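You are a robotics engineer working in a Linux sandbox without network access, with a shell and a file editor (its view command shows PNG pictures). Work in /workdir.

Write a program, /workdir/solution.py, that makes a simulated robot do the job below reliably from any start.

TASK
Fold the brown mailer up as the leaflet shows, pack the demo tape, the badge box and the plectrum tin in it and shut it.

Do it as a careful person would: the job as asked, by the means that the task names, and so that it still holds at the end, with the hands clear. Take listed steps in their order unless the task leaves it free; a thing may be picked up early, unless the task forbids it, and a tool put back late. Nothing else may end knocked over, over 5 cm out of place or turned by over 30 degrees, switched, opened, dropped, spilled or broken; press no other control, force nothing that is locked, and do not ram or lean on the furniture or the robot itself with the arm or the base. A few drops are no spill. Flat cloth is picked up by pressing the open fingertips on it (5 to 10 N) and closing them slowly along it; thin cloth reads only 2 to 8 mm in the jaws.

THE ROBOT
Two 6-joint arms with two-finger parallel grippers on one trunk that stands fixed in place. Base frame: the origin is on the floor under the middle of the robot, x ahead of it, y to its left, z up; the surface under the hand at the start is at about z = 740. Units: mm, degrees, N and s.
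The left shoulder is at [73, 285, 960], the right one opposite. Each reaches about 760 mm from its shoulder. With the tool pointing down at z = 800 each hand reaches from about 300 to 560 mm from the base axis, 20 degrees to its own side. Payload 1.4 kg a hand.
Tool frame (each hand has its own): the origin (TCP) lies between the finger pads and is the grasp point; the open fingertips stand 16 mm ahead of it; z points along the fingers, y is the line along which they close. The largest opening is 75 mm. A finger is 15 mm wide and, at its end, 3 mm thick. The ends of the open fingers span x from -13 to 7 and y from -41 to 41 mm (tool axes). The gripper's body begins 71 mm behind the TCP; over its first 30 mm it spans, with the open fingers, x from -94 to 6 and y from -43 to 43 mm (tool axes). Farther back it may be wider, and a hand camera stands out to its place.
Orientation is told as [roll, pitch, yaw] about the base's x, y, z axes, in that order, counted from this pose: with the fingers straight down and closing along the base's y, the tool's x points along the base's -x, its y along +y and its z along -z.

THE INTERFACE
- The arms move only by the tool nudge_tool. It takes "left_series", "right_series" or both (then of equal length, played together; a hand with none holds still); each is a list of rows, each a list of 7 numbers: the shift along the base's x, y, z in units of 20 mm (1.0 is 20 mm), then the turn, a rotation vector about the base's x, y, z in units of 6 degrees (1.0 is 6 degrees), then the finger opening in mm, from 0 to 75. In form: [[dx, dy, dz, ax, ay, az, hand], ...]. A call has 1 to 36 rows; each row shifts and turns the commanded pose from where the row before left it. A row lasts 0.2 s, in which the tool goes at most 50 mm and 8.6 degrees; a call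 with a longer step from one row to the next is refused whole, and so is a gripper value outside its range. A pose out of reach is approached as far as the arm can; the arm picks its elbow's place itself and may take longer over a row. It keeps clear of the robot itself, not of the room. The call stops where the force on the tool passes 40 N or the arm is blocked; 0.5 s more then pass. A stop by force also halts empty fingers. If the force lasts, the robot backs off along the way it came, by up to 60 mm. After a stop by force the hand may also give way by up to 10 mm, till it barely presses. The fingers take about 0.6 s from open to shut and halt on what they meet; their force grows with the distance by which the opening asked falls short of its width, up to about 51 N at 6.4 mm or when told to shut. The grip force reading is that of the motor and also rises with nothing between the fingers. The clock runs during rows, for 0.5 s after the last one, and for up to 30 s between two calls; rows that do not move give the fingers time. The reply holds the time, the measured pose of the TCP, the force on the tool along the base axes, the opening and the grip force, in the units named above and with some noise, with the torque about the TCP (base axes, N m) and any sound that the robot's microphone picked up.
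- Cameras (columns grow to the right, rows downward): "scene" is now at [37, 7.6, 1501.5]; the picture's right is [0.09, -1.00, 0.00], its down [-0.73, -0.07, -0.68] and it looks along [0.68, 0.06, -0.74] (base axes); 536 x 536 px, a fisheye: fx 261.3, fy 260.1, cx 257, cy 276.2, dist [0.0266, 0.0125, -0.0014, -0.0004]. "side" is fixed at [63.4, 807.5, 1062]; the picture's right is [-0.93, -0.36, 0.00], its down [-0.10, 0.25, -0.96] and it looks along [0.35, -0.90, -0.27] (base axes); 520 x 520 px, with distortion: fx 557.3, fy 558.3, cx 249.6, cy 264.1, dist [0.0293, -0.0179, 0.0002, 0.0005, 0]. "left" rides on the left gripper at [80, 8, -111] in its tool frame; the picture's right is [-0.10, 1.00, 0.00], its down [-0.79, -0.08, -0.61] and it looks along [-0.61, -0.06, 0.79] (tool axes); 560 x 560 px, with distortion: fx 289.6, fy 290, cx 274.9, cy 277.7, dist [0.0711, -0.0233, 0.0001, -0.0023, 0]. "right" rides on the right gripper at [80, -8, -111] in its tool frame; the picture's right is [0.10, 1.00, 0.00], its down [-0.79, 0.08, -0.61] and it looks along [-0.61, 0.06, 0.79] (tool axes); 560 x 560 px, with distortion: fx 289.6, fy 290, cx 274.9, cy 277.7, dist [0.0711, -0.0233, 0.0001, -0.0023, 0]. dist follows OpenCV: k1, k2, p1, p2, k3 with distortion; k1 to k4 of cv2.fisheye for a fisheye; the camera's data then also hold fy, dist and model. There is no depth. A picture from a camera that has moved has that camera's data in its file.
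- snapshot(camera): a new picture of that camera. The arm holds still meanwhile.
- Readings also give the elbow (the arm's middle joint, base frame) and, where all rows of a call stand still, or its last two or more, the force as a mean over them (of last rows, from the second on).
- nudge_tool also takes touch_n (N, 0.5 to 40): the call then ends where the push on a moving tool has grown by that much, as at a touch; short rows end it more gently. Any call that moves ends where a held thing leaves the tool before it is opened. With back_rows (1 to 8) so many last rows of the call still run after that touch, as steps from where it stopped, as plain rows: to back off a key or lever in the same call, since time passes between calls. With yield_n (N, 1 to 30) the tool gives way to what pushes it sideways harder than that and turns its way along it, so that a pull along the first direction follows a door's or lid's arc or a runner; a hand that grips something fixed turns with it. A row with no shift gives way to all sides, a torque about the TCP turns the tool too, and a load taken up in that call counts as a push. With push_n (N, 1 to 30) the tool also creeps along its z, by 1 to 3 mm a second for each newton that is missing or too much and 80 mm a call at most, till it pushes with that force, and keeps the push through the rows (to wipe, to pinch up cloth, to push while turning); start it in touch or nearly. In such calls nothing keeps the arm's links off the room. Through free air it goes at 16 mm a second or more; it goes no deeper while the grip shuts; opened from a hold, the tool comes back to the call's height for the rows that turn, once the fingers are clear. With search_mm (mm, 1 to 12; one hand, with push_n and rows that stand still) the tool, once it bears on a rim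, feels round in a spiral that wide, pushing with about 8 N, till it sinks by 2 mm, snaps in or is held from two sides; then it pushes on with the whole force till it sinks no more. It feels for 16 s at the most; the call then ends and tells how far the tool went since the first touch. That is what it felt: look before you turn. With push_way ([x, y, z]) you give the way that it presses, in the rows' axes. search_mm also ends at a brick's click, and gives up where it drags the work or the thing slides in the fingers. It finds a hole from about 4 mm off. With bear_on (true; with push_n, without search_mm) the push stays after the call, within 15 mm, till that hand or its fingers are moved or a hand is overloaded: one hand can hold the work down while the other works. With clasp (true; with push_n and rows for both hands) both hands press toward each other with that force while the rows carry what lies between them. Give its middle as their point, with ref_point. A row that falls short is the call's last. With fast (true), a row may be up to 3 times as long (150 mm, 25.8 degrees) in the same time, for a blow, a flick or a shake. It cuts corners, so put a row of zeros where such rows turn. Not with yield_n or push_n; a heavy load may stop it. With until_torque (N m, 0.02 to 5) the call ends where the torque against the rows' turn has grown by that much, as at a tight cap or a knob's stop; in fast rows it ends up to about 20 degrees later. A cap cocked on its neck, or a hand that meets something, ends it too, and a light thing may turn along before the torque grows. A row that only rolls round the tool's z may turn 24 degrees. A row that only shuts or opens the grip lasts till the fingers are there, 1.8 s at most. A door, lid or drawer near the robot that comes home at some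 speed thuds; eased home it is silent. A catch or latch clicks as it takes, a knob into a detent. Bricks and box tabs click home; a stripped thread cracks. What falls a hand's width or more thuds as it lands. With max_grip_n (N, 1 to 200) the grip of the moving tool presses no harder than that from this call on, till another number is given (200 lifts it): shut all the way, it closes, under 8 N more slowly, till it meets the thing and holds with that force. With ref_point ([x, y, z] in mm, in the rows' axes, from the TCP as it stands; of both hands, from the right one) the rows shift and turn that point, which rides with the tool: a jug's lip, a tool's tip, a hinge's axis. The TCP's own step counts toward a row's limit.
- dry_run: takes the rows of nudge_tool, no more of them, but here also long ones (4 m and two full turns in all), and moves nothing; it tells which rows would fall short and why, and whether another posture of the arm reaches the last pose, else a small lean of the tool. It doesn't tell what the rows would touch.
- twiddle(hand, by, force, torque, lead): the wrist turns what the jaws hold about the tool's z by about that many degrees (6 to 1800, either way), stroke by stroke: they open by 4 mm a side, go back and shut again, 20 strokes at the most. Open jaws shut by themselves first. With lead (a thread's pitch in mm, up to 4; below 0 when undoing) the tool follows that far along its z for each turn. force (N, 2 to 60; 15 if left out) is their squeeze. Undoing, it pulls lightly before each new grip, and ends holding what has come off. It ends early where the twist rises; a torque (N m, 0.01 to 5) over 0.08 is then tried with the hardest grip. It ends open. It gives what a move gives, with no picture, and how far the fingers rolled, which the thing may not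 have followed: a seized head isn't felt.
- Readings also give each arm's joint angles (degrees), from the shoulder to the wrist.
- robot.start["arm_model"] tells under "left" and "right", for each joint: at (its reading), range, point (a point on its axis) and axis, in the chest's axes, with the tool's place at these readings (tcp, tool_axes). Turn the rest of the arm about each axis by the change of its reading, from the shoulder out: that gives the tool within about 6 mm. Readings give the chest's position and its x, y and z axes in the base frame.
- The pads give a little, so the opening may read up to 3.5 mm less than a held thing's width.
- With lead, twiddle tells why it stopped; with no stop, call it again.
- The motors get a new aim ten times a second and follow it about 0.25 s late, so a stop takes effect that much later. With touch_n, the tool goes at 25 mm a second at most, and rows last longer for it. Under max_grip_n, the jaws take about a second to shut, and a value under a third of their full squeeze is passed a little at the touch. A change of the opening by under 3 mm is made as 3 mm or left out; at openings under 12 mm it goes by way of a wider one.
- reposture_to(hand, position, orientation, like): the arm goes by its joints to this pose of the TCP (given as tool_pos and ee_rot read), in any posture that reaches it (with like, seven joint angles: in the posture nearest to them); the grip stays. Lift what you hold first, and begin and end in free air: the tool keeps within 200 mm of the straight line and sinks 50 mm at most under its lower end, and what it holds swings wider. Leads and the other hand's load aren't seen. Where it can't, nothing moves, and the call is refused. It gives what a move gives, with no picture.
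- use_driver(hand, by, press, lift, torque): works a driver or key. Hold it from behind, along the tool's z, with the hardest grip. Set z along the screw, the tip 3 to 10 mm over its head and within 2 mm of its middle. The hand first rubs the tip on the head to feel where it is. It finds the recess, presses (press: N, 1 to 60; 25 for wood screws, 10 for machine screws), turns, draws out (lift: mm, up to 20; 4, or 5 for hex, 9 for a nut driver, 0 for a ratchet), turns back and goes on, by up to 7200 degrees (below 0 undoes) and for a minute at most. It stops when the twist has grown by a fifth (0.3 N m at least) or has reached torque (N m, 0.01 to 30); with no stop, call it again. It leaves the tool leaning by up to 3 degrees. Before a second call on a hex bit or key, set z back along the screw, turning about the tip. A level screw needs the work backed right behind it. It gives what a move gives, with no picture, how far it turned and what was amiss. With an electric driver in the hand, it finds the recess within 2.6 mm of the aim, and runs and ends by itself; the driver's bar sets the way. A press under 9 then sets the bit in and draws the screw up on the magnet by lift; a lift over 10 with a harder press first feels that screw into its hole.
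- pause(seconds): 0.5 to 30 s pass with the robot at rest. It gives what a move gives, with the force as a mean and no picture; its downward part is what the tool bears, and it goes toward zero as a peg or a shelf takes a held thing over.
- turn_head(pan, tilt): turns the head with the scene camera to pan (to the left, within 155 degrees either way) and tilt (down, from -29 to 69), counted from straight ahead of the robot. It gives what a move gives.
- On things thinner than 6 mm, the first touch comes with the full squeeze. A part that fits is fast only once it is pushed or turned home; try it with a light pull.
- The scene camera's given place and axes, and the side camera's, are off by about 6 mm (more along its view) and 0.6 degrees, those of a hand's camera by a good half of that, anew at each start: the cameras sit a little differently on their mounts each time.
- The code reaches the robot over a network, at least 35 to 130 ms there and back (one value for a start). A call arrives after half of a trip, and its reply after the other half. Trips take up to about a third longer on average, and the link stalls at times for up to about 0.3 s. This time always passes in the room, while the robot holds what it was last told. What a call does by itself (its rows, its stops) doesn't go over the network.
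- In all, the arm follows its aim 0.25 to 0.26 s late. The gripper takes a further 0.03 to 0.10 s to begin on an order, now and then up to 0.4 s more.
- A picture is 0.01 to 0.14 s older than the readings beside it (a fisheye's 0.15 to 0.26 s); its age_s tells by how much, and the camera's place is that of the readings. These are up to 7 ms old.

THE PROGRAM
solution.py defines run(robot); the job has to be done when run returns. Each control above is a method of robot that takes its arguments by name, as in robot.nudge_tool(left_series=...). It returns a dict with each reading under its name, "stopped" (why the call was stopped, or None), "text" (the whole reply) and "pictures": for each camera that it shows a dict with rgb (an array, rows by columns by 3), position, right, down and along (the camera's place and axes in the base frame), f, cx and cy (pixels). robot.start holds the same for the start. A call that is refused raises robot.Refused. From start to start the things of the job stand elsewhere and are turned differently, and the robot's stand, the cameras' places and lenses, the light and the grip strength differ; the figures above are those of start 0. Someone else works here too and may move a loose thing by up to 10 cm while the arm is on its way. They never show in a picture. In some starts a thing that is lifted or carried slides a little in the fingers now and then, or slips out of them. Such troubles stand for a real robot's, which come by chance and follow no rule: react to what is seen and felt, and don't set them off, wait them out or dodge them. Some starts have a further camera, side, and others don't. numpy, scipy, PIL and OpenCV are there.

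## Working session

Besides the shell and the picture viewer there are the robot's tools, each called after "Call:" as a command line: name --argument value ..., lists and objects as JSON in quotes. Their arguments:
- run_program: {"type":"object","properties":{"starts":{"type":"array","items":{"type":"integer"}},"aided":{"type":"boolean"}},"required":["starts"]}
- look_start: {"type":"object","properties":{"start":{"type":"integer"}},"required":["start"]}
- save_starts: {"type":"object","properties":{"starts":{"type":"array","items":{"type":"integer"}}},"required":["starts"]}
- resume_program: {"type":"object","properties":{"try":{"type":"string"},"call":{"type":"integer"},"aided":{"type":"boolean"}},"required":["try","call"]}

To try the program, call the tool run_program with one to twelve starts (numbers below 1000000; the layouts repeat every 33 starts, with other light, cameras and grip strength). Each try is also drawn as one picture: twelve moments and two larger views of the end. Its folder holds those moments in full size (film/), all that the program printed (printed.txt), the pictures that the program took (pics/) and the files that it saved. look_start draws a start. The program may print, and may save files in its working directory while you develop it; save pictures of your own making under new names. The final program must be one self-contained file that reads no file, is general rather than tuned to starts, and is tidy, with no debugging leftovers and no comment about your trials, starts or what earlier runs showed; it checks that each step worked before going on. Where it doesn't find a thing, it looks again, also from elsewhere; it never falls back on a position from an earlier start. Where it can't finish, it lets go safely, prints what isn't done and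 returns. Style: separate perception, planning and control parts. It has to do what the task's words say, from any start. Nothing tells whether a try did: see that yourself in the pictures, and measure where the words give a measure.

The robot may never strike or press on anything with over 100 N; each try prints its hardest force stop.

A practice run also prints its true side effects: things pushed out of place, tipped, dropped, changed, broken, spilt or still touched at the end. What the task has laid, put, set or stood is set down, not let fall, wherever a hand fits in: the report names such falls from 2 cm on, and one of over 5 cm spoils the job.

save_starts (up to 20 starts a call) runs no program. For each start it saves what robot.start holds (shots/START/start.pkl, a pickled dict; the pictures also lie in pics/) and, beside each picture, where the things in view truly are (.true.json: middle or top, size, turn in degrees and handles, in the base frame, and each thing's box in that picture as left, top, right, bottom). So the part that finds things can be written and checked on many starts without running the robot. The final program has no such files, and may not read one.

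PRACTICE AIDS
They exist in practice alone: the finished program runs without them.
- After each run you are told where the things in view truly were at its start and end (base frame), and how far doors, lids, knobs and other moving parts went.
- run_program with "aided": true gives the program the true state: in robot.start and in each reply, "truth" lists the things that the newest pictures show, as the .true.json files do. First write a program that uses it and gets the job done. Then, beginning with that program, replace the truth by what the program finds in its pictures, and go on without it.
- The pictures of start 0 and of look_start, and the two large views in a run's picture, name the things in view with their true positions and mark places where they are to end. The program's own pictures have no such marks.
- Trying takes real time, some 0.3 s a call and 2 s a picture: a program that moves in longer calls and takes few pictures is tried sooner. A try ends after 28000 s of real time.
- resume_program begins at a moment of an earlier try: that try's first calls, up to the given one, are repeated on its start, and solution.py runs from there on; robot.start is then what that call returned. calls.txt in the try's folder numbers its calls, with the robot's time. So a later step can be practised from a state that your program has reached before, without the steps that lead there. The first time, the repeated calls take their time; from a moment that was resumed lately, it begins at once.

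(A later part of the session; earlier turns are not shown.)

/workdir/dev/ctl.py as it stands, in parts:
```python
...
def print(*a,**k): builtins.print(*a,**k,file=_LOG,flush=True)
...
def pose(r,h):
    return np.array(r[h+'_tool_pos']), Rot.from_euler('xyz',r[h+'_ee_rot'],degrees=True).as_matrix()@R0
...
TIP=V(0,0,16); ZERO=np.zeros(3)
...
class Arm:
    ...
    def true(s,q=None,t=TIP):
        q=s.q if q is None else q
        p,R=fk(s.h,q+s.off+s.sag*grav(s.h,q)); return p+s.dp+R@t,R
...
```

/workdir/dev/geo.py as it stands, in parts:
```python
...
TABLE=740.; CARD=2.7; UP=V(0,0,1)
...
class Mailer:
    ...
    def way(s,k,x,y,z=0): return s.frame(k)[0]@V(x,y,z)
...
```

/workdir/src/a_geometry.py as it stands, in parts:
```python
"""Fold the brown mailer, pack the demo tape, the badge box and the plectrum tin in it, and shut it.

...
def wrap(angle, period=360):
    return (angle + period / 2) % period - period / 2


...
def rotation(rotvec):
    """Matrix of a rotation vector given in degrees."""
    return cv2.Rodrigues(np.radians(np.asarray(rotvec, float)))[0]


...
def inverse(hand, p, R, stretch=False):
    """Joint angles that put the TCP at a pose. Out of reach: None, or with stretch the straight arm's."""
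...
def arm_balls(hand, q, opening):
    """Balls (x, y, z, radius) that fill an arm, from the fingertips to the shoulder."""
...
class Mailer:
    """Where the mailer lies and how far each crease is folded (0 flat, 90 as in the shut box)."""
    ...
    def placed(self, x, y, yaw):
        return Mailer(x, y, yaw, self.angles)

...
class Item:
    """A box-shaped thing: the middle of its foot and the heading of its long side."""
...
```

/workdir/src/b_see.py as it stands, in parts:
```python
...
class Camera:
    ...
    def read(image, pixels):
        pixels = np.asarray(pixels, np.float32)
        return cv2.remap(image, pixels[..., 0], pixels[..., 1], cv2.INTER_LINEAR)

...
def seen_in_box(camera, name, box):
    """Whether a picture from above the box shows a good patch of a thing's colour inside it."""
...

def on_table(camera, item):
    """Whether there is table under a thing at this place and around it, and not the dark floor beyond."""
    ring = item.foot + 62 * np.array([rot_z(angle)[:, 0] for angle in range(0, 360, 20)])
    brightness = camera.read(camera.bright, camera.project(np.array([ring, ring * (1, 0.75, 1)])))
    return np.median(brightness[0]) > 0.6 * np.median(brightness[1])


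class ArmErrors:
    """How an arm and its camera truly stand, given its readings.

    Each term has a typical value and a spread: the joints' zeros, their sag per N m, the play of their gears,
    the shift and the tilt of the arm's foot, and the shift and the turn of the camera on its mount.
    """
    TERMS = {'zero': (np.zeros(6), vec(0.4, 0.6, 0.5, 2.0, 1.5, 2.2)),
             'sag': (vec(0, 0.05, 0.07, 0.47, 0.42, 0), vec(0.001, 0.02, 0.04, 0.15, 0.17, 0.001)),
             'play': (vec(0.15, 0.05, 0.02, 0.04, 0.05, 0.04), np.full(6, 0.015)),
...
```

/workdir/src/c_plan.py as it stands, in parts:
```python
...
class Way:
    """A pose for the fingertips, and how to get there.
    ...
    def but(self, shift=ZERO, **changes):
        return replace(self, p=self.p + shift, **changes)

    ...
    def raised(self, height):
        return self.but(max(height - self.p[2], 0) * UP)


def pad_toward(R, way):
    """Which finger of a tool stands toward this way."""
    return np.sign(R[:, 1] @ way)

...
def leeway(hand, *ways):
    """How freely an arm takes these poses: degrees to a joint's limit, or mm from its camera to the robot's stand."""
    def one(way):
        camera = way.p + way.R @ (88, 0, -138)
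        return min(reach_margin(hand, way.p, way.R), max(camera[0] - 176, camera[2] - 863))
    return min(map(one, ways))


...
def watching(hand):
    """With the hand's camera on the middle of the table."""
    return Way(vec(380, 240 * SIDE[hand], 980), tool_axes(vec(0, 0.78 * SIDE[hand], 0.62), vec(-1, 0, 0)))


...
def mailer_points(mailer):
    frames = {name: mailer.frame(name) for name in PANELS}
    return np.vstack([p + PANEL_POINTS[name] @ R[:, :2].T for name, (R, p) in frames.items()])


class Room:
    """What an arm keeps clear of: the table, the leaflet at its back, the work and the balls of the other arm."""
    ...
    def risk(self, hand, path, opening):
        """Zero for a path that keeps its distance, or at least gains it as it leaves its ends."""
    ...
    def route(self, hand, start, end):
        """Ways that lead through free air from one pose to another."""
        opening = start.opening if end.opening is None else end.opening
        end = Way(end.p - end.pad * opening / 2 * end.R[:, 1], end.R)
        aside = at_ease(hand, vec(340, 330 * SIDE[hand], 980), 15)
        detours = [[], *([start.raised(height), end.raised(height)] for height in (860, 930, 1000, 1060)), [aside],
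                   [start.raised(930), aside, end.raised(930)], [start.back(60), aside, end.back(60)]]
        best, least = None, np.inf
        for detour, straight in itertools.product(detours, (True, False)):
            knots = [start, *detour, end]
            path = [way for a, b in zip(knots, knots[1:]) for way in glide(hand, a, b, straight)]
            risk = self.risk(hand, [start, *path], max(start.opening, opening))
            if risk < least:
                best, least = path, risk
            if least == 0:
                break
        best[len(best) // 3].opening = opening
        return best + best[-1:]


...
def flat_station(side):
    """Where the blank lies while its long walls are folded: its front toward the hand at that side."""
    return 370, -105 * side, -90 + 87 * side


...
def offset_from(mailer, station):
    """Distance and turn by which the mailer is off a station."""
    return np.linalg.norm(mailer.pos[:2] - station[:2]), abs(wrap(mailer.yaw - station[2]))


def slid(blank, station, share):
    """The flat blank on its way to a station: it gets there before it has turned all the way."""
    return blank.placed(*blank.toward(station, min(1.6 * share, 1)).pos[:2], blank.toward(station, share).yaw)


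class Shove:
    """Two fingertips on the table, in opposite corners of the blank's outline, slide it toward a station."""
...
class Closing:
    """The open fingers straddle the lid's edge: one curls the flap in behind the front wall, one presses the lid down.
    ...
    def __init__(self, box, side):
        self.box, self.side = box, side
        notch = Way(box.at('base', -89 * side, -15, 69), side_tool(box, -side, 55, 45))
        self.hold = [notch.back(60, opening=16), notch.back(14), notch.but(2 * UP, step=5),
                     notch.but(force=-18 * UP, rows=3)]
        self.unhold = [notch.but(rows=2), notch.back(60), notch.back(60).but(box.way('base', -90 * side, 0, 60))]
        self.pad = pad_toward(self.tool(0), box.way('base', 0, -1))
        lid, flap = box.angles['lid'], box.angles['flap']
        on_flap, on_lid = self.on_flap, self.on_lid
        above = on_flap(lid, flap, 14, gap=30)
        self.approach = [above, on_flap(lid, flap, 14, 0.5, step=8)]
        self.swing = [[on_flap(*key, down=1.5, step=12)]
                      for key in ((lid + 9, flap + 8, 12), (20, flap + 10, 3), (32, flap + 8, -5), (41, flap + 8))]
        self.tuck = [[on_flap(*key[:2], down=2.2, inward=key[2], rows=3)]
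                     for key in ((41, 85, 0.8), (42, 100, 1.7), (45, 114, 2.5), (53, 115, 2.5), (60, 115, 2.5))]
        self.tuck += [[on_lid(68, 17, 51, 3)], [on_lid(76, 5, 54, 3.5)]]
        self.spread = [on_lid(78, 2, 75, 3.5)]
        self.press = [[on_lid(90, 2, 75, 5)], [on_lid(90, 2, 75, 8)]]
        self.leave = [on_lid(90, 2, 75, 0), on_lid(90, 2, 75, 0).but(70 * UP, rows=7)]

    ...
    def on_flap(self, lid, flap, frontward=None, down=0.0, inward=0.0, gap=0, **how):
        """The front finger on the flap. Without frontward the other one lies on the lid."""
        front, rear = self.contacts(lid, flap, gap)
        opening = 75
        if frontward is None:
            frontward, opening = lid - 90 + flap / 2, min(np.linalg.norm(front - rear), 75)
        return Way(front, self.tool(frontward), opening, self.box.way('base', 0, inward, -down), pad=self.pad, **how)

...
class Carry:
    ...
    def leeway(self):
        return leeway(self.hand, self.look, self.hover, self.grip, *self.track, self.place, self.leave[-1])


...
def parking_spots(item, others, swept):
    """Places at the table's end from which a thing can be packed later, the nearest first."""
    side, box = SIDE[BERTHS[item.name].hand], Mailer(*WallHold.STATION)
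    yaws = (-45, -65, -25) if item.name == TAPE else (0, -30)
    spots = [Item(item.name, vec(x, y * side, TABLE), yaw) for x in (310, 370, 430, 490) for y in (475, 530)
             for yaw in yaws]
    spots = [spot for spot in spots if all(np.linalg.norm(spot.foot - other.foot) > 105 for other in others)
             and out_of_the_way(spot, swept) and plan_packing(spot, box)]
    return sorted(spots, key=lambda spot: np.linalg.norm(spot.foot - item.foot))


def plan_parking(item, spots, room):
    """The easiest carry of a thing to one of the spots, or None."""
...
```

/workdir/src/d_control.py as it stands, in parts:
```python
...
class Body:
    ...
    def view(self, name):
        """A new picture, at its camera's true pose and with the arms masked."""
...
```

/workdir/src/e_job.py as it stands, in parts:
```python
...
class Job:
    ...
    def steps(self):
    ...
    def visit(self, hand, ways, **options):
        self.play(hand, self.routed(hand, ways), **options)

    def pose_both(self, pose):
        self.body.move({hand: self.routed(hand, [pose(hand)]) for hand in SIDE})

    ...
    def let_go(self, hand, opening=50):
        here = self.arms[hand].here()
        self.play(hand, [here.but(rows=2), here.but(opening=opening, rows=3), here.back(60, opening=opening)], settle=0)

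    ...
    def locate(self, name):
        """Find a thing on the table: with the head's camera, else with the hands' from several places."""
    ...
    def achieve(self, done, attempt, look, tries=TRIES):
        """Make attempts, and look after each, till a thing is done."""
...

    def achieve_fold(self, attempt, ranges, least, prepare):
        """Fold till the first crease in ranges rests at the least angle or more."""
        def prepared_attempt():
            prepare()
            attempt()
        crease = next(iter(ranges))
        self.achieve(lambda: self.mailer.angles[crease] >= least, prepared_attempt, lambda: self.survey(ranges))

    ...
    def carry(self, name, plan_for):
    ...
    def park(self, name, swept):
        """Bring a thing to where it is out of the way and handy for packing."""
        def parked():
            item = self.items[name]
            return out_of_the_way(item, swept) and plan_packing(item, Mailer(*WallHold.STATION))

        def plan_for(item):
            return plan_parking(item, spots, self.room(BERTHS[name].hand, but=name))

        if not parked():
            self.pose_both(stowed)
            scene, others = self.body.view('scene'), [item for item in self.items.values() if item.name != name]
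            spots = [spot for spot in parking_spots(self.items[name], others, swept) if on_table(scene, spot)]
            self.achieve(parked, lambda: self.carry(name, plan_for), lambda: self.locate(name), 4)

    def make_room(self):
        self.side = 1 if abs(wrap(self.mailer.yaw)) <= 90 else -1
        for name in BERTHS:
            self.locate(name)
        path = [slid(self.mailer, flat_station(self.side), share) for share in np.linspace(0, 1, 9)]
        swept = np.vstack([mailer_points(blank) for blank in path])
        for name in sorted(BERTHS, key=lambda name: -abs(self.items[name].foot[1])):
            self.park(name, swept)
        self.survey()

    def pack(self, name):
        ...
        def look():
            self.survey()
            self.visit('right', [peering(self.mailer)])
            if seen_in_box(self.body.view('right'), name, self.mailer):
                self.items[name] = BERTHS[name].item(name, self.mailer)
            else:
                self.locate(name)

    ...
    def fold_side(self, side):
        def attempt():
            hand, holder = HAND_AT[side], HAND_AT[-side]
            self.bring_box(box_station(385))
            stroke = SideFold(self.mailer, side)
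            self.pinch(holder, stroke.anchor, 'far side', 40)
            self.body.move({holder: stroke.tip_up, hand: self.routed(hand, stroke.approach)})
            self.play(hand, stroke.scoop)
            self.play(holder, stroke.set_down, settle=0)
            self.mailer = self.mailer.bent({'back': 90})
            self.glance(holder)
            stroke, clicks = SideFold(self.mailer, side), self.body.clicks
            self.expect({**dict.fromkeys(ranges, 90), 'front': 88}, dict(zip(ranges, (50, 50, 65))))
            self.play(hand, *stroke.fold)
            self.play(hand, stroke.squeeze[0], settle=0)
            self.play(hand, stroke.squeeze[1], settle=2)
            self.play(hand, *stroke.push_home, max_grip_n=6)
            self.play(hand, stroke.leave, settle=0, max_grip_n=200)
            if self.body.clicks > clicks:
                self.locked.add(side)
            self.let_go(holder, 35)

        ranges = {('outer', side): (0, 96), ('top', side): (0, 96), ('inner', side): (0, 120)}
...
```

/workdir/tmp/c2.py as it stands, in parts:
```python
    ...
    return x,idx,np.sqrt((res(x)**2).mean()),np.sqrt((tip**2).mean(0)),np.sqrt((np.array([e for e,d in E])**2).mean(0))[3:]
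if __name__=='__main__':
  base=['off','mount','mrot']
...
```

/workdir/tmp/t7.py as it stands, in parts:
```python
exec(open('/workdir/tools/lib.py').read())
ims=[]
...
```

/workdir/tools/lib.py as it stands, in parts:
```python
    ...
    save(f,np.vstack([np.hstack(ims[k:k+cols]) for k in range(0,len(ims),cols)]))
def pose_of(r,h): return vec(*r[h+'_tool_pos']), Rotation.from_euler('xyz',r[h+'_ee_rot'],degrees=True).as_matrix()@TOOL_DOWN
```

View /workdir/tmp/m.png

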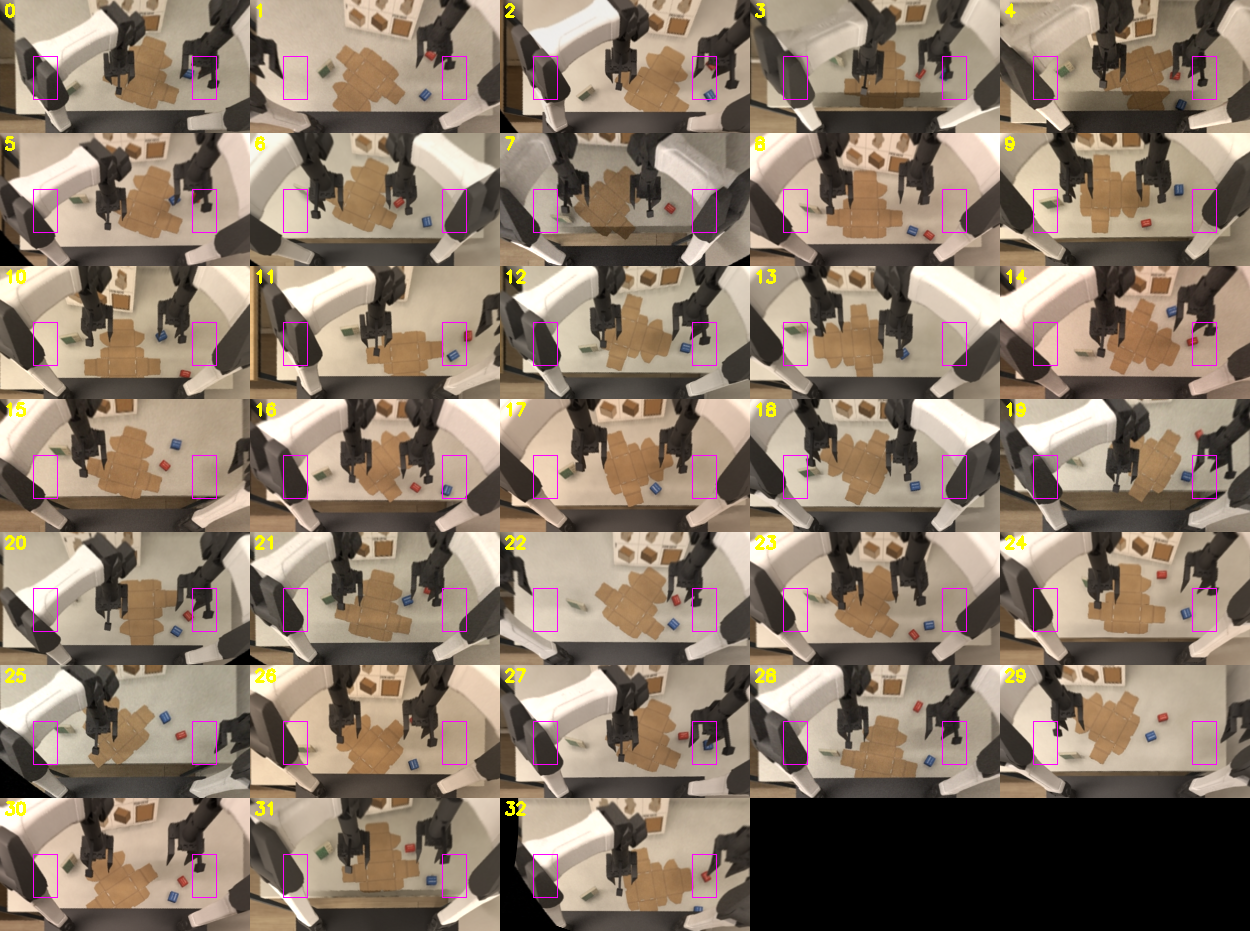

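```bash
cd /workdir; python3 - <<'E'
s=open('/workdir/src/b_see.py').read()
a=s.index('def on_table'); b=s.index('class ArmErrors'); s=s[:a]+s[b:]
open('/workdir/src/b_see.py','w').write(s)
s=open('/workdir/src/c_plan.py').read()
s=s.replace("for x in (310, 370, 430, 490) for y in (475, 530)","for x in (345, 400, 455, 500) for y in (475, 530)")
open('/workdir/src/c_plan.py','w').write(s)
s=open('/workdir/src/e_job.py').read()
a=s.index("        if not parked():\n"); b=s.index("    def make_room")
s=s[:a]+"        self.achieve(parked, lambda: self.carry(name, plan_for), lambda: self.locate(name), 4)\n\n"+s[b:]
s=s.replace("""            return plan_parking(item, spots, self.room""","""            spots = parking_spots(item, [other for other in self.items.values() if other.name != name], swept)
            return plan_parking(item, spots, self.room""")
open('/workdir/src/e_job.py','w').write(s)
E
cat > tools/fake.py <<'E'
exec(open('/workdir/tools/lib.py').read())
import inspect,collections
def truth_of(k):
    T={}
    for f in glob.glob(f'/workdir/shots/{k}/pics/*.true.json'):
        j=json.load(open(f)); T.update({t['name']:t for t in (j if isinstance(j,list) else j['things'])})
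    return T
def where():
    return '/'.join('%s:%d'%(f.function,f.lineno) for f in inspect.stack(0)[::-1] if f.filename.endswith('e_job.py') and f.function not in ('achieve','play','visit','routed','run','<lambda>','<dictcomp>','achieve_fold','prepared_attempt'))
NOTES=collections.OrderedDict()
def note(kind,v):
    k=(kind,where().split('/',1)[0].split(':')[0],where().split('/')[-1]); NOTES[k]=min(NOTES.get(k,1e9),v)
class Fake:
    class Refused(Exception): pass
    def __init__(s,k):
        s.start=pickle.load(open(f'/workdir/shots/{k}/start.pkl','rb')); s.pose={h:pose_of(s.start,h) for h in SIDE}; s.w=dict.fromkeys(SIDE,75); s.t=0; s.n=0
    def reply(s):
        r=dict(stopped=None,text='click'); s.n+=1
        for h,(p,R) in s.pose.items():
            r[h+'_tool_pos']=p; r[h+'_ee_rot']=Rotation.from_matrix(R@TOOL_DOWN.T).as_euler('xyz',degrees=True); r[h+'_width']=s.w[h] if s.w[h]>0 else 50
        return r
    def nudge_tool(s,**k):
        for h in SIDE:
            rows=k.get(h+'_series',[]); assert len(rows)<=36
            for r in rows:
                r=np.array(r); assert np.linalg.norm(r[:3])<=2.5 and np.linalg.norm(r[3:6])*6<=8.6
                p,R=s.pose[h]; s.pose[h]=p,R=p+20*r[:3],rotation(6*r[3:6])@R; s.w[h]=r[6]
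                m=leeway(h,Way(p+R@TIP,R))
                if m<2: note('leeway '+h,m)
        g=(cdist(*(B[:,:3] for B in [arm_balls(h,inverse(h,*s.pose[h],True),s.w[h]) for h in SIDE]))-arm_balls('left',np.zeros(6),0)[:,3][None]-arm_balls('left',np.zeros(6),0)[:,3][:,None]).min()
        if g<10: note('arms',g)
        s.t+=.6+.2*max(len(k.get(h+'_series',[])) for h in SIDE); return s.reply()
    def pause(s,seconds): s.t+=seconds; return s.reply()
    def turn_head(s,**k): return s.reply()
_route=Room.route
def route(self,hand,start,end):
    path=_route(self,hand,start,end); r=self.risk(hand,[start,*path],max(start.opening,end.opening or 0))
    if r>5: note('risk '+hand,-r)
    return path
Room.route=route
def fake_run(k,verbose=False,jitter=0,upto=99):
    global find_item,seen_in_box
    T=truth_of(k); robot=Fake(k); job=Job(robot); t=T['brown mailer']; job.mailer=Mailer(*t['centre'][:2],t['yaw']); rng=np.random.default_rng(k)
    for n in SIZES:
        if n not in T: print(k,'no truth for',n); T[n]=dict(centre=(400,-500+100*(n==TIN)) if n!=TAPE else (400,400),yaw=-50)
    job.items={n:Item(n,vec(*T[n]['centre'][:2],TABLE),T[n]['yaw']) for n in SIZES}
    def survey(ranges=None):
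        job.pose_both(watching); m=(job.outcomes or [job.mailer])[0]
        if job.outcomes: m=m.placed(*(m.pos[:2]+jitter*rng.uniform(-10,10,2)),m.yaw+jitter*rng.uniform(-3,3))
        job.mailer=m; job.outcomes=[]
    job.survey=survey; job.glance=lambda *a:None; job.body.view=lambda n:None
    find_item=lambda cam,name,near=None:job.items[name]; seen_in_box=lambda *a:True
    job.pose_both(stowed); t0=time.time()
    for name,step in job.steps()[1:upto]:
        try: step()
        except Trouble as e: print(k,'GAVE UP',name,e); break
        if verbose: print(name,round(robot.t),robot.n,round(time.time()-t0,1))
    return job,robot
if __name__=='__main__':
    for k in map(int,sys.argv[2:]):
        job,robot=fake_run(k,len(sys.argv)==3,0,int(sys.argv[1])); print('start',k,round(robot.t),*[f'\n   {a} {v:.0f}' for a,v in NOTES.items()]); NOTES.clear()
E
python3 tools/fake.py 99 31
```

```text
make room for it 69 29 0.7
fold the front wall 137 56 1.2
fold the back wall 185 77 1.4
turn the right ears in 266 102 1.8
turn the left ears in 315 117 2.0
roll the left wall 367 138 2.3
roll the right wall 405 154 2.6
pack the badge box 449 169 2.8
pack the plectrum tin 480 179 3.0
pack the demo tape 514 189 3.1
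fold the left wing 576 211 3.4
fold the right wing 611 224 3.6
fold the tuck flap 647 238 3.7
Starting over: the right hand does not reach [ 521.  -15. 1014.].
shut the lid 661 241 3.9
start 31 661 
   ('arms', 'fold_side', 'let_go:62') -2 
   ('arms', 'pack', 'carry:215') -43 
   ('arms', 'pack', 'carry:218') -49
```

```bash
cd /workdir; grep -l "lid=9[0-9]\|lid=8[5-9]" runs/*/log.txt; for r in $(grep -l "flap=" runs/0[5-6]*/log.txt); do echo $r $(grep END $r | cut -c1-260); done
```

```text
runs/032_start31/log.txt
runs/033_start31/log.txt
runs/060_start31/log.txt
runs/062_start31/log.txt
runs/063_start31/log.txt
runs/064_start31/log.txt
runs/065_start31/log.txt
runs/068_start31/log.txt
runs/056_start31/log.txt END [426 0 -90] front=90 back?=90 lid=-7 fear+?=90 bear+?=90 outer+=90 top+=87 inner+=92 wing+=94 fear-?=90 bear-?=90 outer-=90 top-=83 inner-=96 wing-=92 real 72 sim 472
runs/057_start31/log.txt END [598 -2 -90] front=90 back?=91 lid=18 fear+=90 bear+?=90 outer+?=90 top+=87 inner+=92 wing+=94 fear-?=90 bear-?=90 outer-=90 top-=83 inner-=96 wing-=92 real 32 sim 490
runs/058_start31/log.txt END [423 0 -90] front=90 back=89 lid=-9 flap=63 fear+?=90 bear+?=90 outer+?=90 top+=87 inner+=92 wing+=94 fear-?=90 bear-?=90 outer-=90 top-=84 inner-=96 wing-=92 real 34 sim 484
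runs/059_start31/log.txt END [489 21 -72] front?=90 back?=89 lid=15 flap=63 fear+?=90 bear+?=90 outer+=90 top+=87 inner+=92 wing+=94 fear-=90 bear-?=90 outer-=90 top-=84 inner-=96 wing-=92 real 27 sim 506
runs/060_start31/log.txt END [457 -8 -85] front?=91 back?=91 lid?=87 flap=60 fear+?=90 bear+=90 outer+=90 top+=87 inner+=92 wing+=94 fear-=90 bear-=90 outer-=90 top-=84 inner-=96 wing-=92 real 44 sim 512
runs/061_start31/log.txt END [398 -4 -93] front?=86 back?=91 lid?=71 flap?=105 fear+?=90 bear+=90 outer+=90 top+=87 inner+=92 wing+=94 fear-=90 bear-=90 outer-=90 top-=84 inner-=96 wing-=92 real 98 sim 526
runs/062_start31/log.txt END [416 -4 -90] front?=90 back?=91 lid?=92 flap=107 fear+?=90 bear+=90 outer+=90 top+=87 inner+=92 wing+=94 fear-=90 bear-=90 outer-=90 top-=84 inner-=96 wing-=92 real 42 sim 527
runs/063_start31/log.txt END [426 7 -80] front=90 back=91 lid=48 flap=55 fear+?=90 bear+?=90 outer+=90 top+=87 inner+=92 wing+=94 fear-=90 bear-?=90 outer-=90 top-=84 inner-?=96 wing-=92 real 75 sim 523
runs/064_start31/log.txt END [433 -1 -91] front=91 back=91 lid=50 flap=52 fear+?=90 bear+?=90 outer+=90 top+=87 inner+=92 wing+=94 fear-=90 bear-?=90 outer-=90 top-=84 inner-?=96 wing-=92 real 66 sim 529
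runs/065_start31/log.txt END [422 -3 -90] front=89 back?=91 lid=91 flap=88 fear+?=90 bear+?=90 outer+=90 top+=87 inner+=92 wing+=94 fear-=90 bear-?=90 outer-=90 top-=92 inner-=88 wing-=92 real 57 sim 534
runs/068_start31/log.txt END [419 -1 -90] front=90 back=91 lid=65 flap=106 fear+?=90 bear+?=90 outer+=90 top+=95 inner+=85 wing+=-10 fear-=90 bear-?=90 outer-=90 top-=94 inner-?=86 wing-=-11 real 393 sim 614
```

```bash
cd /workdir; cut -c1-170 runs/065_start31/log.txt; cut -c1-170 runs/056_start31/log.txt | tail -42
```

```text
resumed /workdir/runs/060_start31/state.pkl 194
[424 -1 -90] front=90 back=89 lid=-9 flap=63 fear+?=90 bear+=90 outer+=90 top+=87 inner+=92 wing+=94 fear-?=90 bear-?=90 outer-?=90 top-=84 inner-?=96 wing-=92
196 l(-93,-20,59) F(-3,-1,17) e(-3,-5,-10) r(-2,1,1) w17.1 [424 -2 -90] bear+?=90 outer+?=90 top+?=87 inner+?=92 fear-=90 bear-=90 outer-=90 top-=92 inner-=88  
197 r(-12,39,207) F(-1,2,0) e(1,-2,-2) r(-0,-1,-0) w75.0 [424 -2 -90] lid=-6 flap=64  
198 r(-14,15,197) F(-1,3,1) e(-1,-3,-3) r(-1,-0,-0) w75.0 [424 -2 -90] lid=6 flap=67  
199 r(-13,-28,171) F(-2,2,2) e(0,-4,-5) r(-1,-1,-0) w75.0 [424 -2 -90] back=90 lid=25 flap=70  
200 r(-12,-44,156) F(0,-1,1) e(1,-0,-2) r(-0,-1,-0) w75.0 [424 -2 -90] back?=90 lid=33 top+=87 top-=93  
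201 r(-13,-56,141) F(0,1,0) e(-0,-0,-1) r(0,-1,-0) w75.0 [424 -2 -90] lid=40  
202 r(-13,-54,128) F(-1,2,1) e(0,-3,-4) r(-1,-1,-0) w71.0 [424 -2 -90] lid=44 flap=82  
203 r(-11,-47,119) F(-0,1,2) e(2,-3,-2) r(-1,-0,-0) w61.1 [424 -2 -90] lid=46 flap=96  
204 r(-10,-41,107) F(0,-1,2) e(3,-4,-3) r(-1,-1,-0) w52.7 [424 -2 -90] lid=50 flap=111  
205 r(-10,-45,92) F(-1,-1,2) e(3,-5,-4) r(-1,-1,-0) w52.7 [424 -2 -90] lid=59  
206 r(-10,-48,79) F(-1,-1,0) e(3,-5,-5) r(-1,-1,-0) w52.7 [424 -2 -90] lid=66  
208 r(-11,-5,95) F(1,-2,3) e(2,-5,-4) r(-1,-1,-0) w49.3 [424 -2 -90] lid=70 flap=104  
209 r(-12,-6,85) F(0,-1,1) e(1,-3,-6) r(-0,-1,-0) w52.4 [424 -2 -90] lid=80 flap=99  
210 r(-12,-4,82) F(1,-1,1) e(2,-1,-6) r(-0,-1,-0) w75.0 l(-363,-125,209) F(0,-0,-0) e(0,-2,-0) r(-0,-0,-0) w15.8 [423 -3 -90] lid=81 flap=98 inner+=92 bear-?=90 top-=92  
211 r(-12,-7,71) F(0,2,6) e(2,-3,-5) r(-0,-1,-1) w75.0 [422 -3 -90] front=89 lid=91 flap=88  
212 r(-12,-7,70) F(1,1,7) e(2,-3,-5) r(-0,-1,-1) w75.0 [422 -3 -90]   
213 r(-14,-5,143) F(0,0,-0) e(0,-1,-2) r(-0,-0,-0) w75.0 [422 -3 -90]   
[422 -3 -90] back?=91
215 r(355,-123,210) F(-1,2,0) e(-2,-1,1) r(0,0,0) w75.0 [422 -3 -90] outer+=90  
216 rest 10 [422 -3 -90] 
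[422 -3 -90] 
END [422 -3 -90] front=89 back?=91 lid=91 flap=88 fear+?=90 bear+?=90 outer+=90 top+=87 inner+=92 wing+=94 fear-=90 bear-?=90 outer-=90 top-=92 inner-=88 wing-=92 real 57
resumed /workdir/runs/055_start31/state.pkl 169
170 r(357,-129,210) F(-1,-0,-1) e(-3,-1,1) r(0,-0,-0) w45.0 l(-360,-104,208) F(0,1,0) e(-0,-2,-1) r(-0,-0,-1) w62.0 [415 4 -88] front=90 back?=90 lid=-5 fear+=90 bear+?=9
[415 4 -88] 
172 l(-89,-15,53) F(-0,-1,0) e(-2,-3,-3) r(-0,0,0) w45.0 [415 4 -88] back=90 wing+?=-1  
173 l(-90,-14,53) F(0,-0,1) e(-0,-2,-3) r(-0,0,-0) w8.7 [415 1 -88] inner-=97  
174 l(-90,-18,48) F(-0,-2,15) e(-2,-8,-8) r(-2,1,-1) w8.7 [423 0 -90] inner-=96  
175 r(124,71,118) F(1,3,0) e(-1,-1,-4) r(-0,-0,-0) w60.8 [423 0 -90] fear+?=90  
176 r(121,34,118) F(1,2,0) e(-1,3,-3) r(2,-0,0) w60.5 [422 0 -90] lid=10 wing+=19  
177 r(112,12,114) F(1,3,0) e(-0,3,-3) r(1,-0,-0) w60.8 [422 0 -90] lid?=10 fear+=90 wing+=49  
178 r(77,9,124) F(2,-3,0) e(-3,-4,-0) r(-1,0,0) w60.8 [422 0 -90] back?=90 lid=-2 wing+=97  
179 r(53,26,125) F(2,-0,-0) e(-2,1,-1) r(0,-0,0) w41.9 [422 0 -90] lid=-7 fear+?=90 wing+=130  
180 r(43,48,125) F(3,-4,2) e(3,5,0) r(1,-0,-1) w18.3 [423 0 -90] back=90 lid=-6 outer+?=90 wing+=164  
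181 rest 3 [423 0 -90] flap=0
182 r(189,15,127) F(-2,-1,1) e(-1,-1,0) r(-0,-0,0) w62.0 [423 0 -90] lid=-7 flap?=0 outer+=90 wing+=94  
[423 0 -90] 
185 l(-359,-131,205) F(1,-1,-1) e(1,-5,-4) r(0,-0,-0) w44.6 r(358,-127,209) F(1,1,1) e(-2,-1,-0) r(0,-0,-0) w62.0 [426 0 -90] back?=90 top-=83  
[426 0 -90] 
END [426 0 -90] front=90 back?=90 lid=-7 fear+?=90 bear+?=90 outer+=90 top+=87 inner+=92 wing+=94 fear-?=90 bear-?=90 outer-=90 top-=83 inner-=96 wing-=92 real 72 sim 472
```

```bash
cd /workdir; python3 - <<'E'
s=open('/workdir/src/c_plan.py').read()
s=s.replace("""        above = on_flap(lid, flap, 14, gap=30)
        self.approach = [above, on_flap(lid, flap, 14, 0.5, step=8)]
        self.swing = [[on_flap(*key, down=1.5, step=12)]
                      for key in ((lid + 9, flap + 8, 12), (20, flap + 10, 3), (32, flap + 8, -5), (41, flap + 8))]
""","""        tilt = max(range(14, 45, 5), key=lambda t: min(leeway(HAND_AT[side], on_flap(lid, flap, t, gap=30)), 6))
        self.approach = [on_flap(lid, flap, tilt, gap=30), on_flap(lid, flap, tilt, 0.5, step=8)]
        keys = ((min(lid + 9, 5), flap + 8, tilt - 2), (20, flap + 10, 3), (32, flap + 8, -5), (41, flap + 8))
        self.swing = [[on_flap(*key, down=1.5, step=12)] for key in keys if key[0] > lid]
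""")
open('/workdir/src/c_plan.py','w').write(s)
s=open('/workdir/src/e_job.py').read()
s=s.replace("""            self.let_go(holder, 35)
""","""            self.visit(hand, [watching(hand)], settle=0)
            self.let_go(holder, 35)
""")
s=s.replace("""            if seen_in_box(self.body.view('right'), name, self.mailer):
                self.items""","""            inside = seen_in_box(self.body.view('right'), name, self.mailer)
            self.visit('right', [watching('right')], settle=0)
            if inside:
                self.items""")
open('/workdir/src/e_job.py','w').write(s)
E
python3 tools/fake.py 99 $(seq 0 32) 2>&1 | cut -c1-150
```

```text
Starting over: there is no way to take the badge box where it stands.
Starting over: there is no way to take the badge box where it stands.
Starting over: there is no way to take the badge box where it stands.
Starting over: there is no way to take the badge box where it stands.
0 GAVE UP make room for it it did not work in 4 attempts
start 0 12
Starting over: the right hand does not reach [ 521.  -15. 1014.].
start 1 671
Starting over: the right hand does not reach [ 521.  -15. 1014.].
start 2 645
Starting over: the right hand does not reach [ 521.  -15. 1014.].
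start 3 674
Starting over: the right hand does not reach [ 521.  -15. 1014.].
start 4 676
Starting over: the right hand does not reach [ 521.  -15. 1014.].
start 5 674
Starting over: the right hand does not reach [ 521.  -15. 1014.].
start 6 674
Starting over: the right hand does not reach [ 521.  -15. 1014.].
start 7 677
Starting over: the right hand does not reach [ 521.  -15. 1014.].
start 8 675
Starting over: the right hand does not reach [ 521.  -15. 1014.].
start 9 676
Starting over: the right hand does not reach [ 521.  -15. 1014.].
start 10 687
Starting over: the right hand does not reach [ 521.  -15. 1014.].
start 11 672
Starting over: the right hand does not reach [ 521.  -15. 1014.].
start 12 674
Starting over: the right hand does not reach [ 521.  -15. 1014.].
start 13 680
Starting over: the right hand does not reach [ 521.  -15. 1014.].
start 14 675
Starting over: the right hand does not reach [ 521.  -15. 1014.].
start 15 675 
   ('risk right', 'fold_front', 'shove:270') -6
Starting over: the right hand does not reach [ 521.  -15. 1014.].
start 16 654
Starting over: the right hand does not reach [ 521.  -15. 1014.].
start 17 673
Starting over: the right hand does not reach [ 521.  -15. 1014.].
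start 18 677
Starting over: the right hand does not reach [ 521.  -15. 1014.].
start 19 675
Starting over: the right hand does not reach [ 521.  -15. 1014.].
start 20 686
Starting over: the right hand does not reach [ 521.  -15. 1014.].
start 21 677
Starting over: the right hand does not reach [ 521.  -15. 1014.].
start 22 671
Starting over: the right hand does not reach [ 521.  -15. 1014.].
start 23 672
Starting over: the right hand does not reach [ 521.  -15. 1014.].
start 24 676
Starting over: the right hand does not reach [ 521.  -15. 1014.].
start 25 674
Starting over: the right hand does not reach [ 521.  -15. 1014.].
start 26 674
Starting over: the right hand does not reach [ 521.  -15. 1014.].
start 27 658
Starting over: the right hand does not reach [ 521.  -15. 1014.].
start 28 689
Starting over: the right hand does not reach [ 521.  -15. 1014.].
start 29 680
Starting over: the right hand does not reach [ 521.  -15. 1014.].
start 30 671
Starting over: the right hand does not reach [ 521.  -15. 1014.].
start 31 677
Starting over: there is no way to take the badge box where it stands.
Starting over: there is no way to take the badge box where it stands.
Starting over: there is no way to take the badge box where it stands.
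Starting over: there is no way to take the badge box where it stands.
32 GAVE UP make room for it it did not work in 4 attempts
start 32 12
```

```bash
cd /workdir; cat > tmp/t8.py <<'E'
exec(open('/workdir/tools/fake.py').read().split("if __name__")[0])
for x in (425,410,395):
  for lid in (-20,-15,-10,-5):
    b=Mailer(x,0,-90,dict(back=90,front=90,lid=lid,flap=60)); c=Closing(b,1)
    print(x,lid,[[round(leeway('right',(lambda w:w.but(-w.pad*37.5*w.R[:,1]))(c.on_flap(lid,60,t,gap=g)))) for t in (5,14,25,35,45)] for g in (0,12,30)])
for k in (0,32):
    T=truth_of(k); print([(n,T[n]['centre'],T[n]['yaw']) for n in SIZES],T['brown mailer'])
E
python3 tmp/t8.py
```

```text
425 -20 [[-99, 19, 43, 57, 54], [-99, -99, 39, 56, 54], [-99, -99, 32, 52, 53]]
425 -15 [[-99, 24, 44, 58, 55], [-99, 17, 41, 57, 55], [-99, -99, 36, 53, 54]]
425 -10 [[-99, 28, 46, 59, 56], [-99, 23, 43, 58, 55], [-99, 2, 38, 55, 55]]
425 -5 [[12, 31, 48, 60, 56], [-99, 27, 45, 59, 56], [-99, 19, 40, 56, 55]]
410 -20 [[-99, 25, 45, 58, 55], [-99, 19, 42, 58, 55], [-99, -99, 36, 54, 54]]
410 -15 [[-99, 28, 46, 59, 56], [-99, 23, 43, 58, 55], [-99, 8, 38, 55, 55]]
410 -10 [[12, 31, 48, 60, 57], [-99, 27, 45, 59, 56], [-99, 19, 40, 56, 55]]
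410 -5 [[18, 33, 50, 60, 57], [12, 30, 47, 60, 57], [-99, 23, 42, 57, 56]]
395 -20 [[-99, 29, 47, 59, 56], [-99, 24, 44, 59, 56], [-99, 13, 39, 55, 55]]
395 -15 [[13, 31, 48, 60, 57], [-99, 27, 45, 59, 56], [-99, 20, 41, 56, 56]]
395 -10 [[18, 34, 49, 61, 58], [12, 30, 47, 60, 57], [-99, 24, 42, 57, 56]]
395 -5 [[22, 36, 51, 62, 58], [17, 32, 48, 61, 58], [7, 27, 44, 58, 57]]
[('demo tape', [315.0, 322.0, 775.0], -53.0), ('badge box', [414.0, -403.0, 749.0], -108.0), ('plectrum tin', [431.0, -503.0, 748.0], -37.0)] {'name': 'brown mailer', 'centre': [351.0, -104.0, 741.0], 'size': [181.0, 113.0, 3.0], 'yaw': -109.0, 'tilt': 0, 'foot_top_z': [740.0, 743.0], 'box': [72, 148, 252, 275]}
[('demo tape', [282.0, 204.0, 775.0], -56.0), ('badge box', [186.0, -470.0, 749.0], 175.0), ('plectrum tin', [405.0, -522.0, 748.0], -153.0)] {'name': 'brown mailer', 'centre': [345.0, -134.0, 741.0], 'size': [181.0, 113.0, 3.0], 'yaw': -171.0, 'tilt': 0, 'foot_top_z': [740.0, 743.0], 'box': [76, 113, 240, 278]}
```

```bash
cd /workdir; python3 - <<'E'
s=open('/workdir/src/c_plan.py').read()
s=s.replace("""        return self.but(max(height - self.p[2], 0) * UP)
""","""        return self.but(max(height - self.p[2], 0) * UP)

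    def centred(self):
        \"\"\"The same pose, told by the middle between the fingertips.\"\"\"
        return self.but(-self.pad * self.opening / 2 * self.R[:, 1], pad=0) if self.pad else self
""")
s=s.replace("return min(map(one, ways))","return min(one(way.centred()) for way in ways)")
s=s.replace("end = Way(end.p - end.pad * opening / 2 * end.R[:, 1], end.R)","end = end.but(opening=opening).centred()")
s=s.replace("for x in (345, 400, 455, 500) for y in (475, 530)","for x in range(335, 540, 40) for y in (470, 535)")
s=s.replace("spot.foot - other.foot) > 105","spot.foot - other.foot) > 92")
s=s.replace("gap=30)), 6))","gap=30)), 15))")
open('/workdir/src/c_plan.py','w').write(s)
E
python3 tools/fake.py 99 0 32 2>&1 | cut -c1-150;  python3 tools/fake.py 3 $(seq 0 32) | tr '\n' ' '
```

```text
start 0 692
start 32 697
start 0 117 start 1 132 start 2 101 start 3 135 start 4 136 start 5 134 start 6 134 start 7 136 start 8 135 start 9 136 start 10 148 start 11 131 start 12 135 start 13 141 start 14 135 start 15 136     ('risk right', 'fold_front', 'shove:270') -6 start 16 115 start 17 133 start 18 138 start 19 135 start 20 147 start 21 138 start 22 132 start 23 133 start 24 138 start 25 135 start 26 133 start 27 118 start 28 151 start 29 140 start 30 133 start 31 138 start 32 122 
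```

```bash
cd /workdir; cat > tmp/t9.py <<'E'
exec(open('/workdir/tools/fake.py').read().split("if __name__")[0])
for k in range(33):
    t=truth_of(k)['brown mailer']; m=Mailer(*t['centre'][:2],t['yaw']); side=1 if abs(wrap(m.yaw))<=90 else -1; st=flat_station(side); x0=mailer_points(m)[:,0].max(); out=[]; xm=x0
    while not np.less(offset_from(m,st),(22,8)).all() and len(out)<6:
        xm=max(xm,*[mailer_points(slid(m,st,u))[:,0].max() for u in np.linspace(0,1,11)]); S=Shove(m,st); m=S.result; out.append('%d/%d'%offset_from(m,st))
    print(k,t['centre'][:2],t['yaw'],'x %d %d'%(x0,xm),out,end=' | ' if k%2==0 else '\n')
print()
for k in (0,1,4,7,9,13,16,25):
    fake_run(k,False,1.1); print('start',k,*[f'\n   {a} {v:.0f}' for a,v in NOTES.items()]); NOTES.clear()
E
python3 tmp/t9.py
```

```text
0 [351.0, -104.0] -109.0 x 657 657 ['0/0'] | 1 [424.0, 29.0] 52.0 x 613 625 ['0/0']
2 [305.0, -168.0] -119.0 x 599 617 ['0/0'] | 3 [338.0, -43.0] -92.0 x 643 654 ['0/0']
4 [448.0, -73.0] 111.0 x 606 617 ['0/0'] | 5 [392.0, -114.0] -111.0 x 696 696 ['0/0']
6 [420.0, 97.0] -114.0 x 721 721 ['0/0'] | 7 [419.0, 142.0] -132.0 x 686 686 ['0/0']
8 [359.0, 60.0] -91.0 x 664 669 ['0/0'] | 9 [491.0, 159.0] 178.0 x 736 736 ['0/0']
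10 [260.0, 15.0] -89.0 x 565 617 ['45/47', '0/0'] | 11 [341.0, -173.0] 95.0 x 478 617 ['78/48', '0/0']
12 [475.0, -1.0] 163.0 x 721 721 ['0/0'] | 13 [408.0, 77.0] 6.0 x 655 655 ['0/0']
14 [441.0, -41.0] 156.0 x 683 683 ['0/0'] | 15 [402.0, 8.0] -106.0 x 709 709 ['0/0']
16 [477.0, 11.0] -143.0 x 718 718 ['0/0'] | 17 [453.0, 12.0] -163.0 x 699 699 ['0/0']
18 [469.0, 50.0] -23.0 x 712 712 ['0/0'] | 19 [475.0, -191.0] -32.0 x 708 708 ['0/0']
20 [483.0, -103.0] 92.0 x 616 620 ['66/50', '0/0'] | 21 [340.0, 2.0] -103.0 x 648 649 ['0/0']
22 [387.0, -36.0] -126.0 x 668 668 ['0/0'] | 23 [392.0, 71.0] -122.0 x 680 680 ['0/0']
24 [375.0, -11.0] -93.0 x 681 683 ['0/0'] | 25 [440.0, 27.0] -48.0 x 707 707 ['0/0']
26 [325.0, -2.0] -42.0 x 575 617 ['0/0'] | 27 [381.0, -120.0] -113.0 x 683 683 ['0/0']
28 [275.0, -23.0] -101.0 x 583 617 ['44/41', '0/0'] | 29 [498.0, 76.0] -29.0 x 734 734 ['0/0']
30 [302.0, 21.0] -56.0 x 587 617 ['0/0'] | 31 [425.0, -23.0] -86.0 x 732 732 ['0/0']
32 [345.0, -134.0] -171.0 x 592 616 ['0/0'] | 
start 0
start 1 
   ('leeway left', 'pack', 'pose_both:49') 2
start 4 
   ('arms', 'fold_ears', 'pinch:56') -4 
   ('arms', 'fold_ears', 'pinch:57') -6 
   ('leeway left', 'pack', 'pose_both:49') 2
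start 7
start 9 
   ('leeway left', 'pack', 'pose_both:49') 2
start 13
start 16
start 25 
   ('leeway left', 'pack', 'pose_both:49') 2
```

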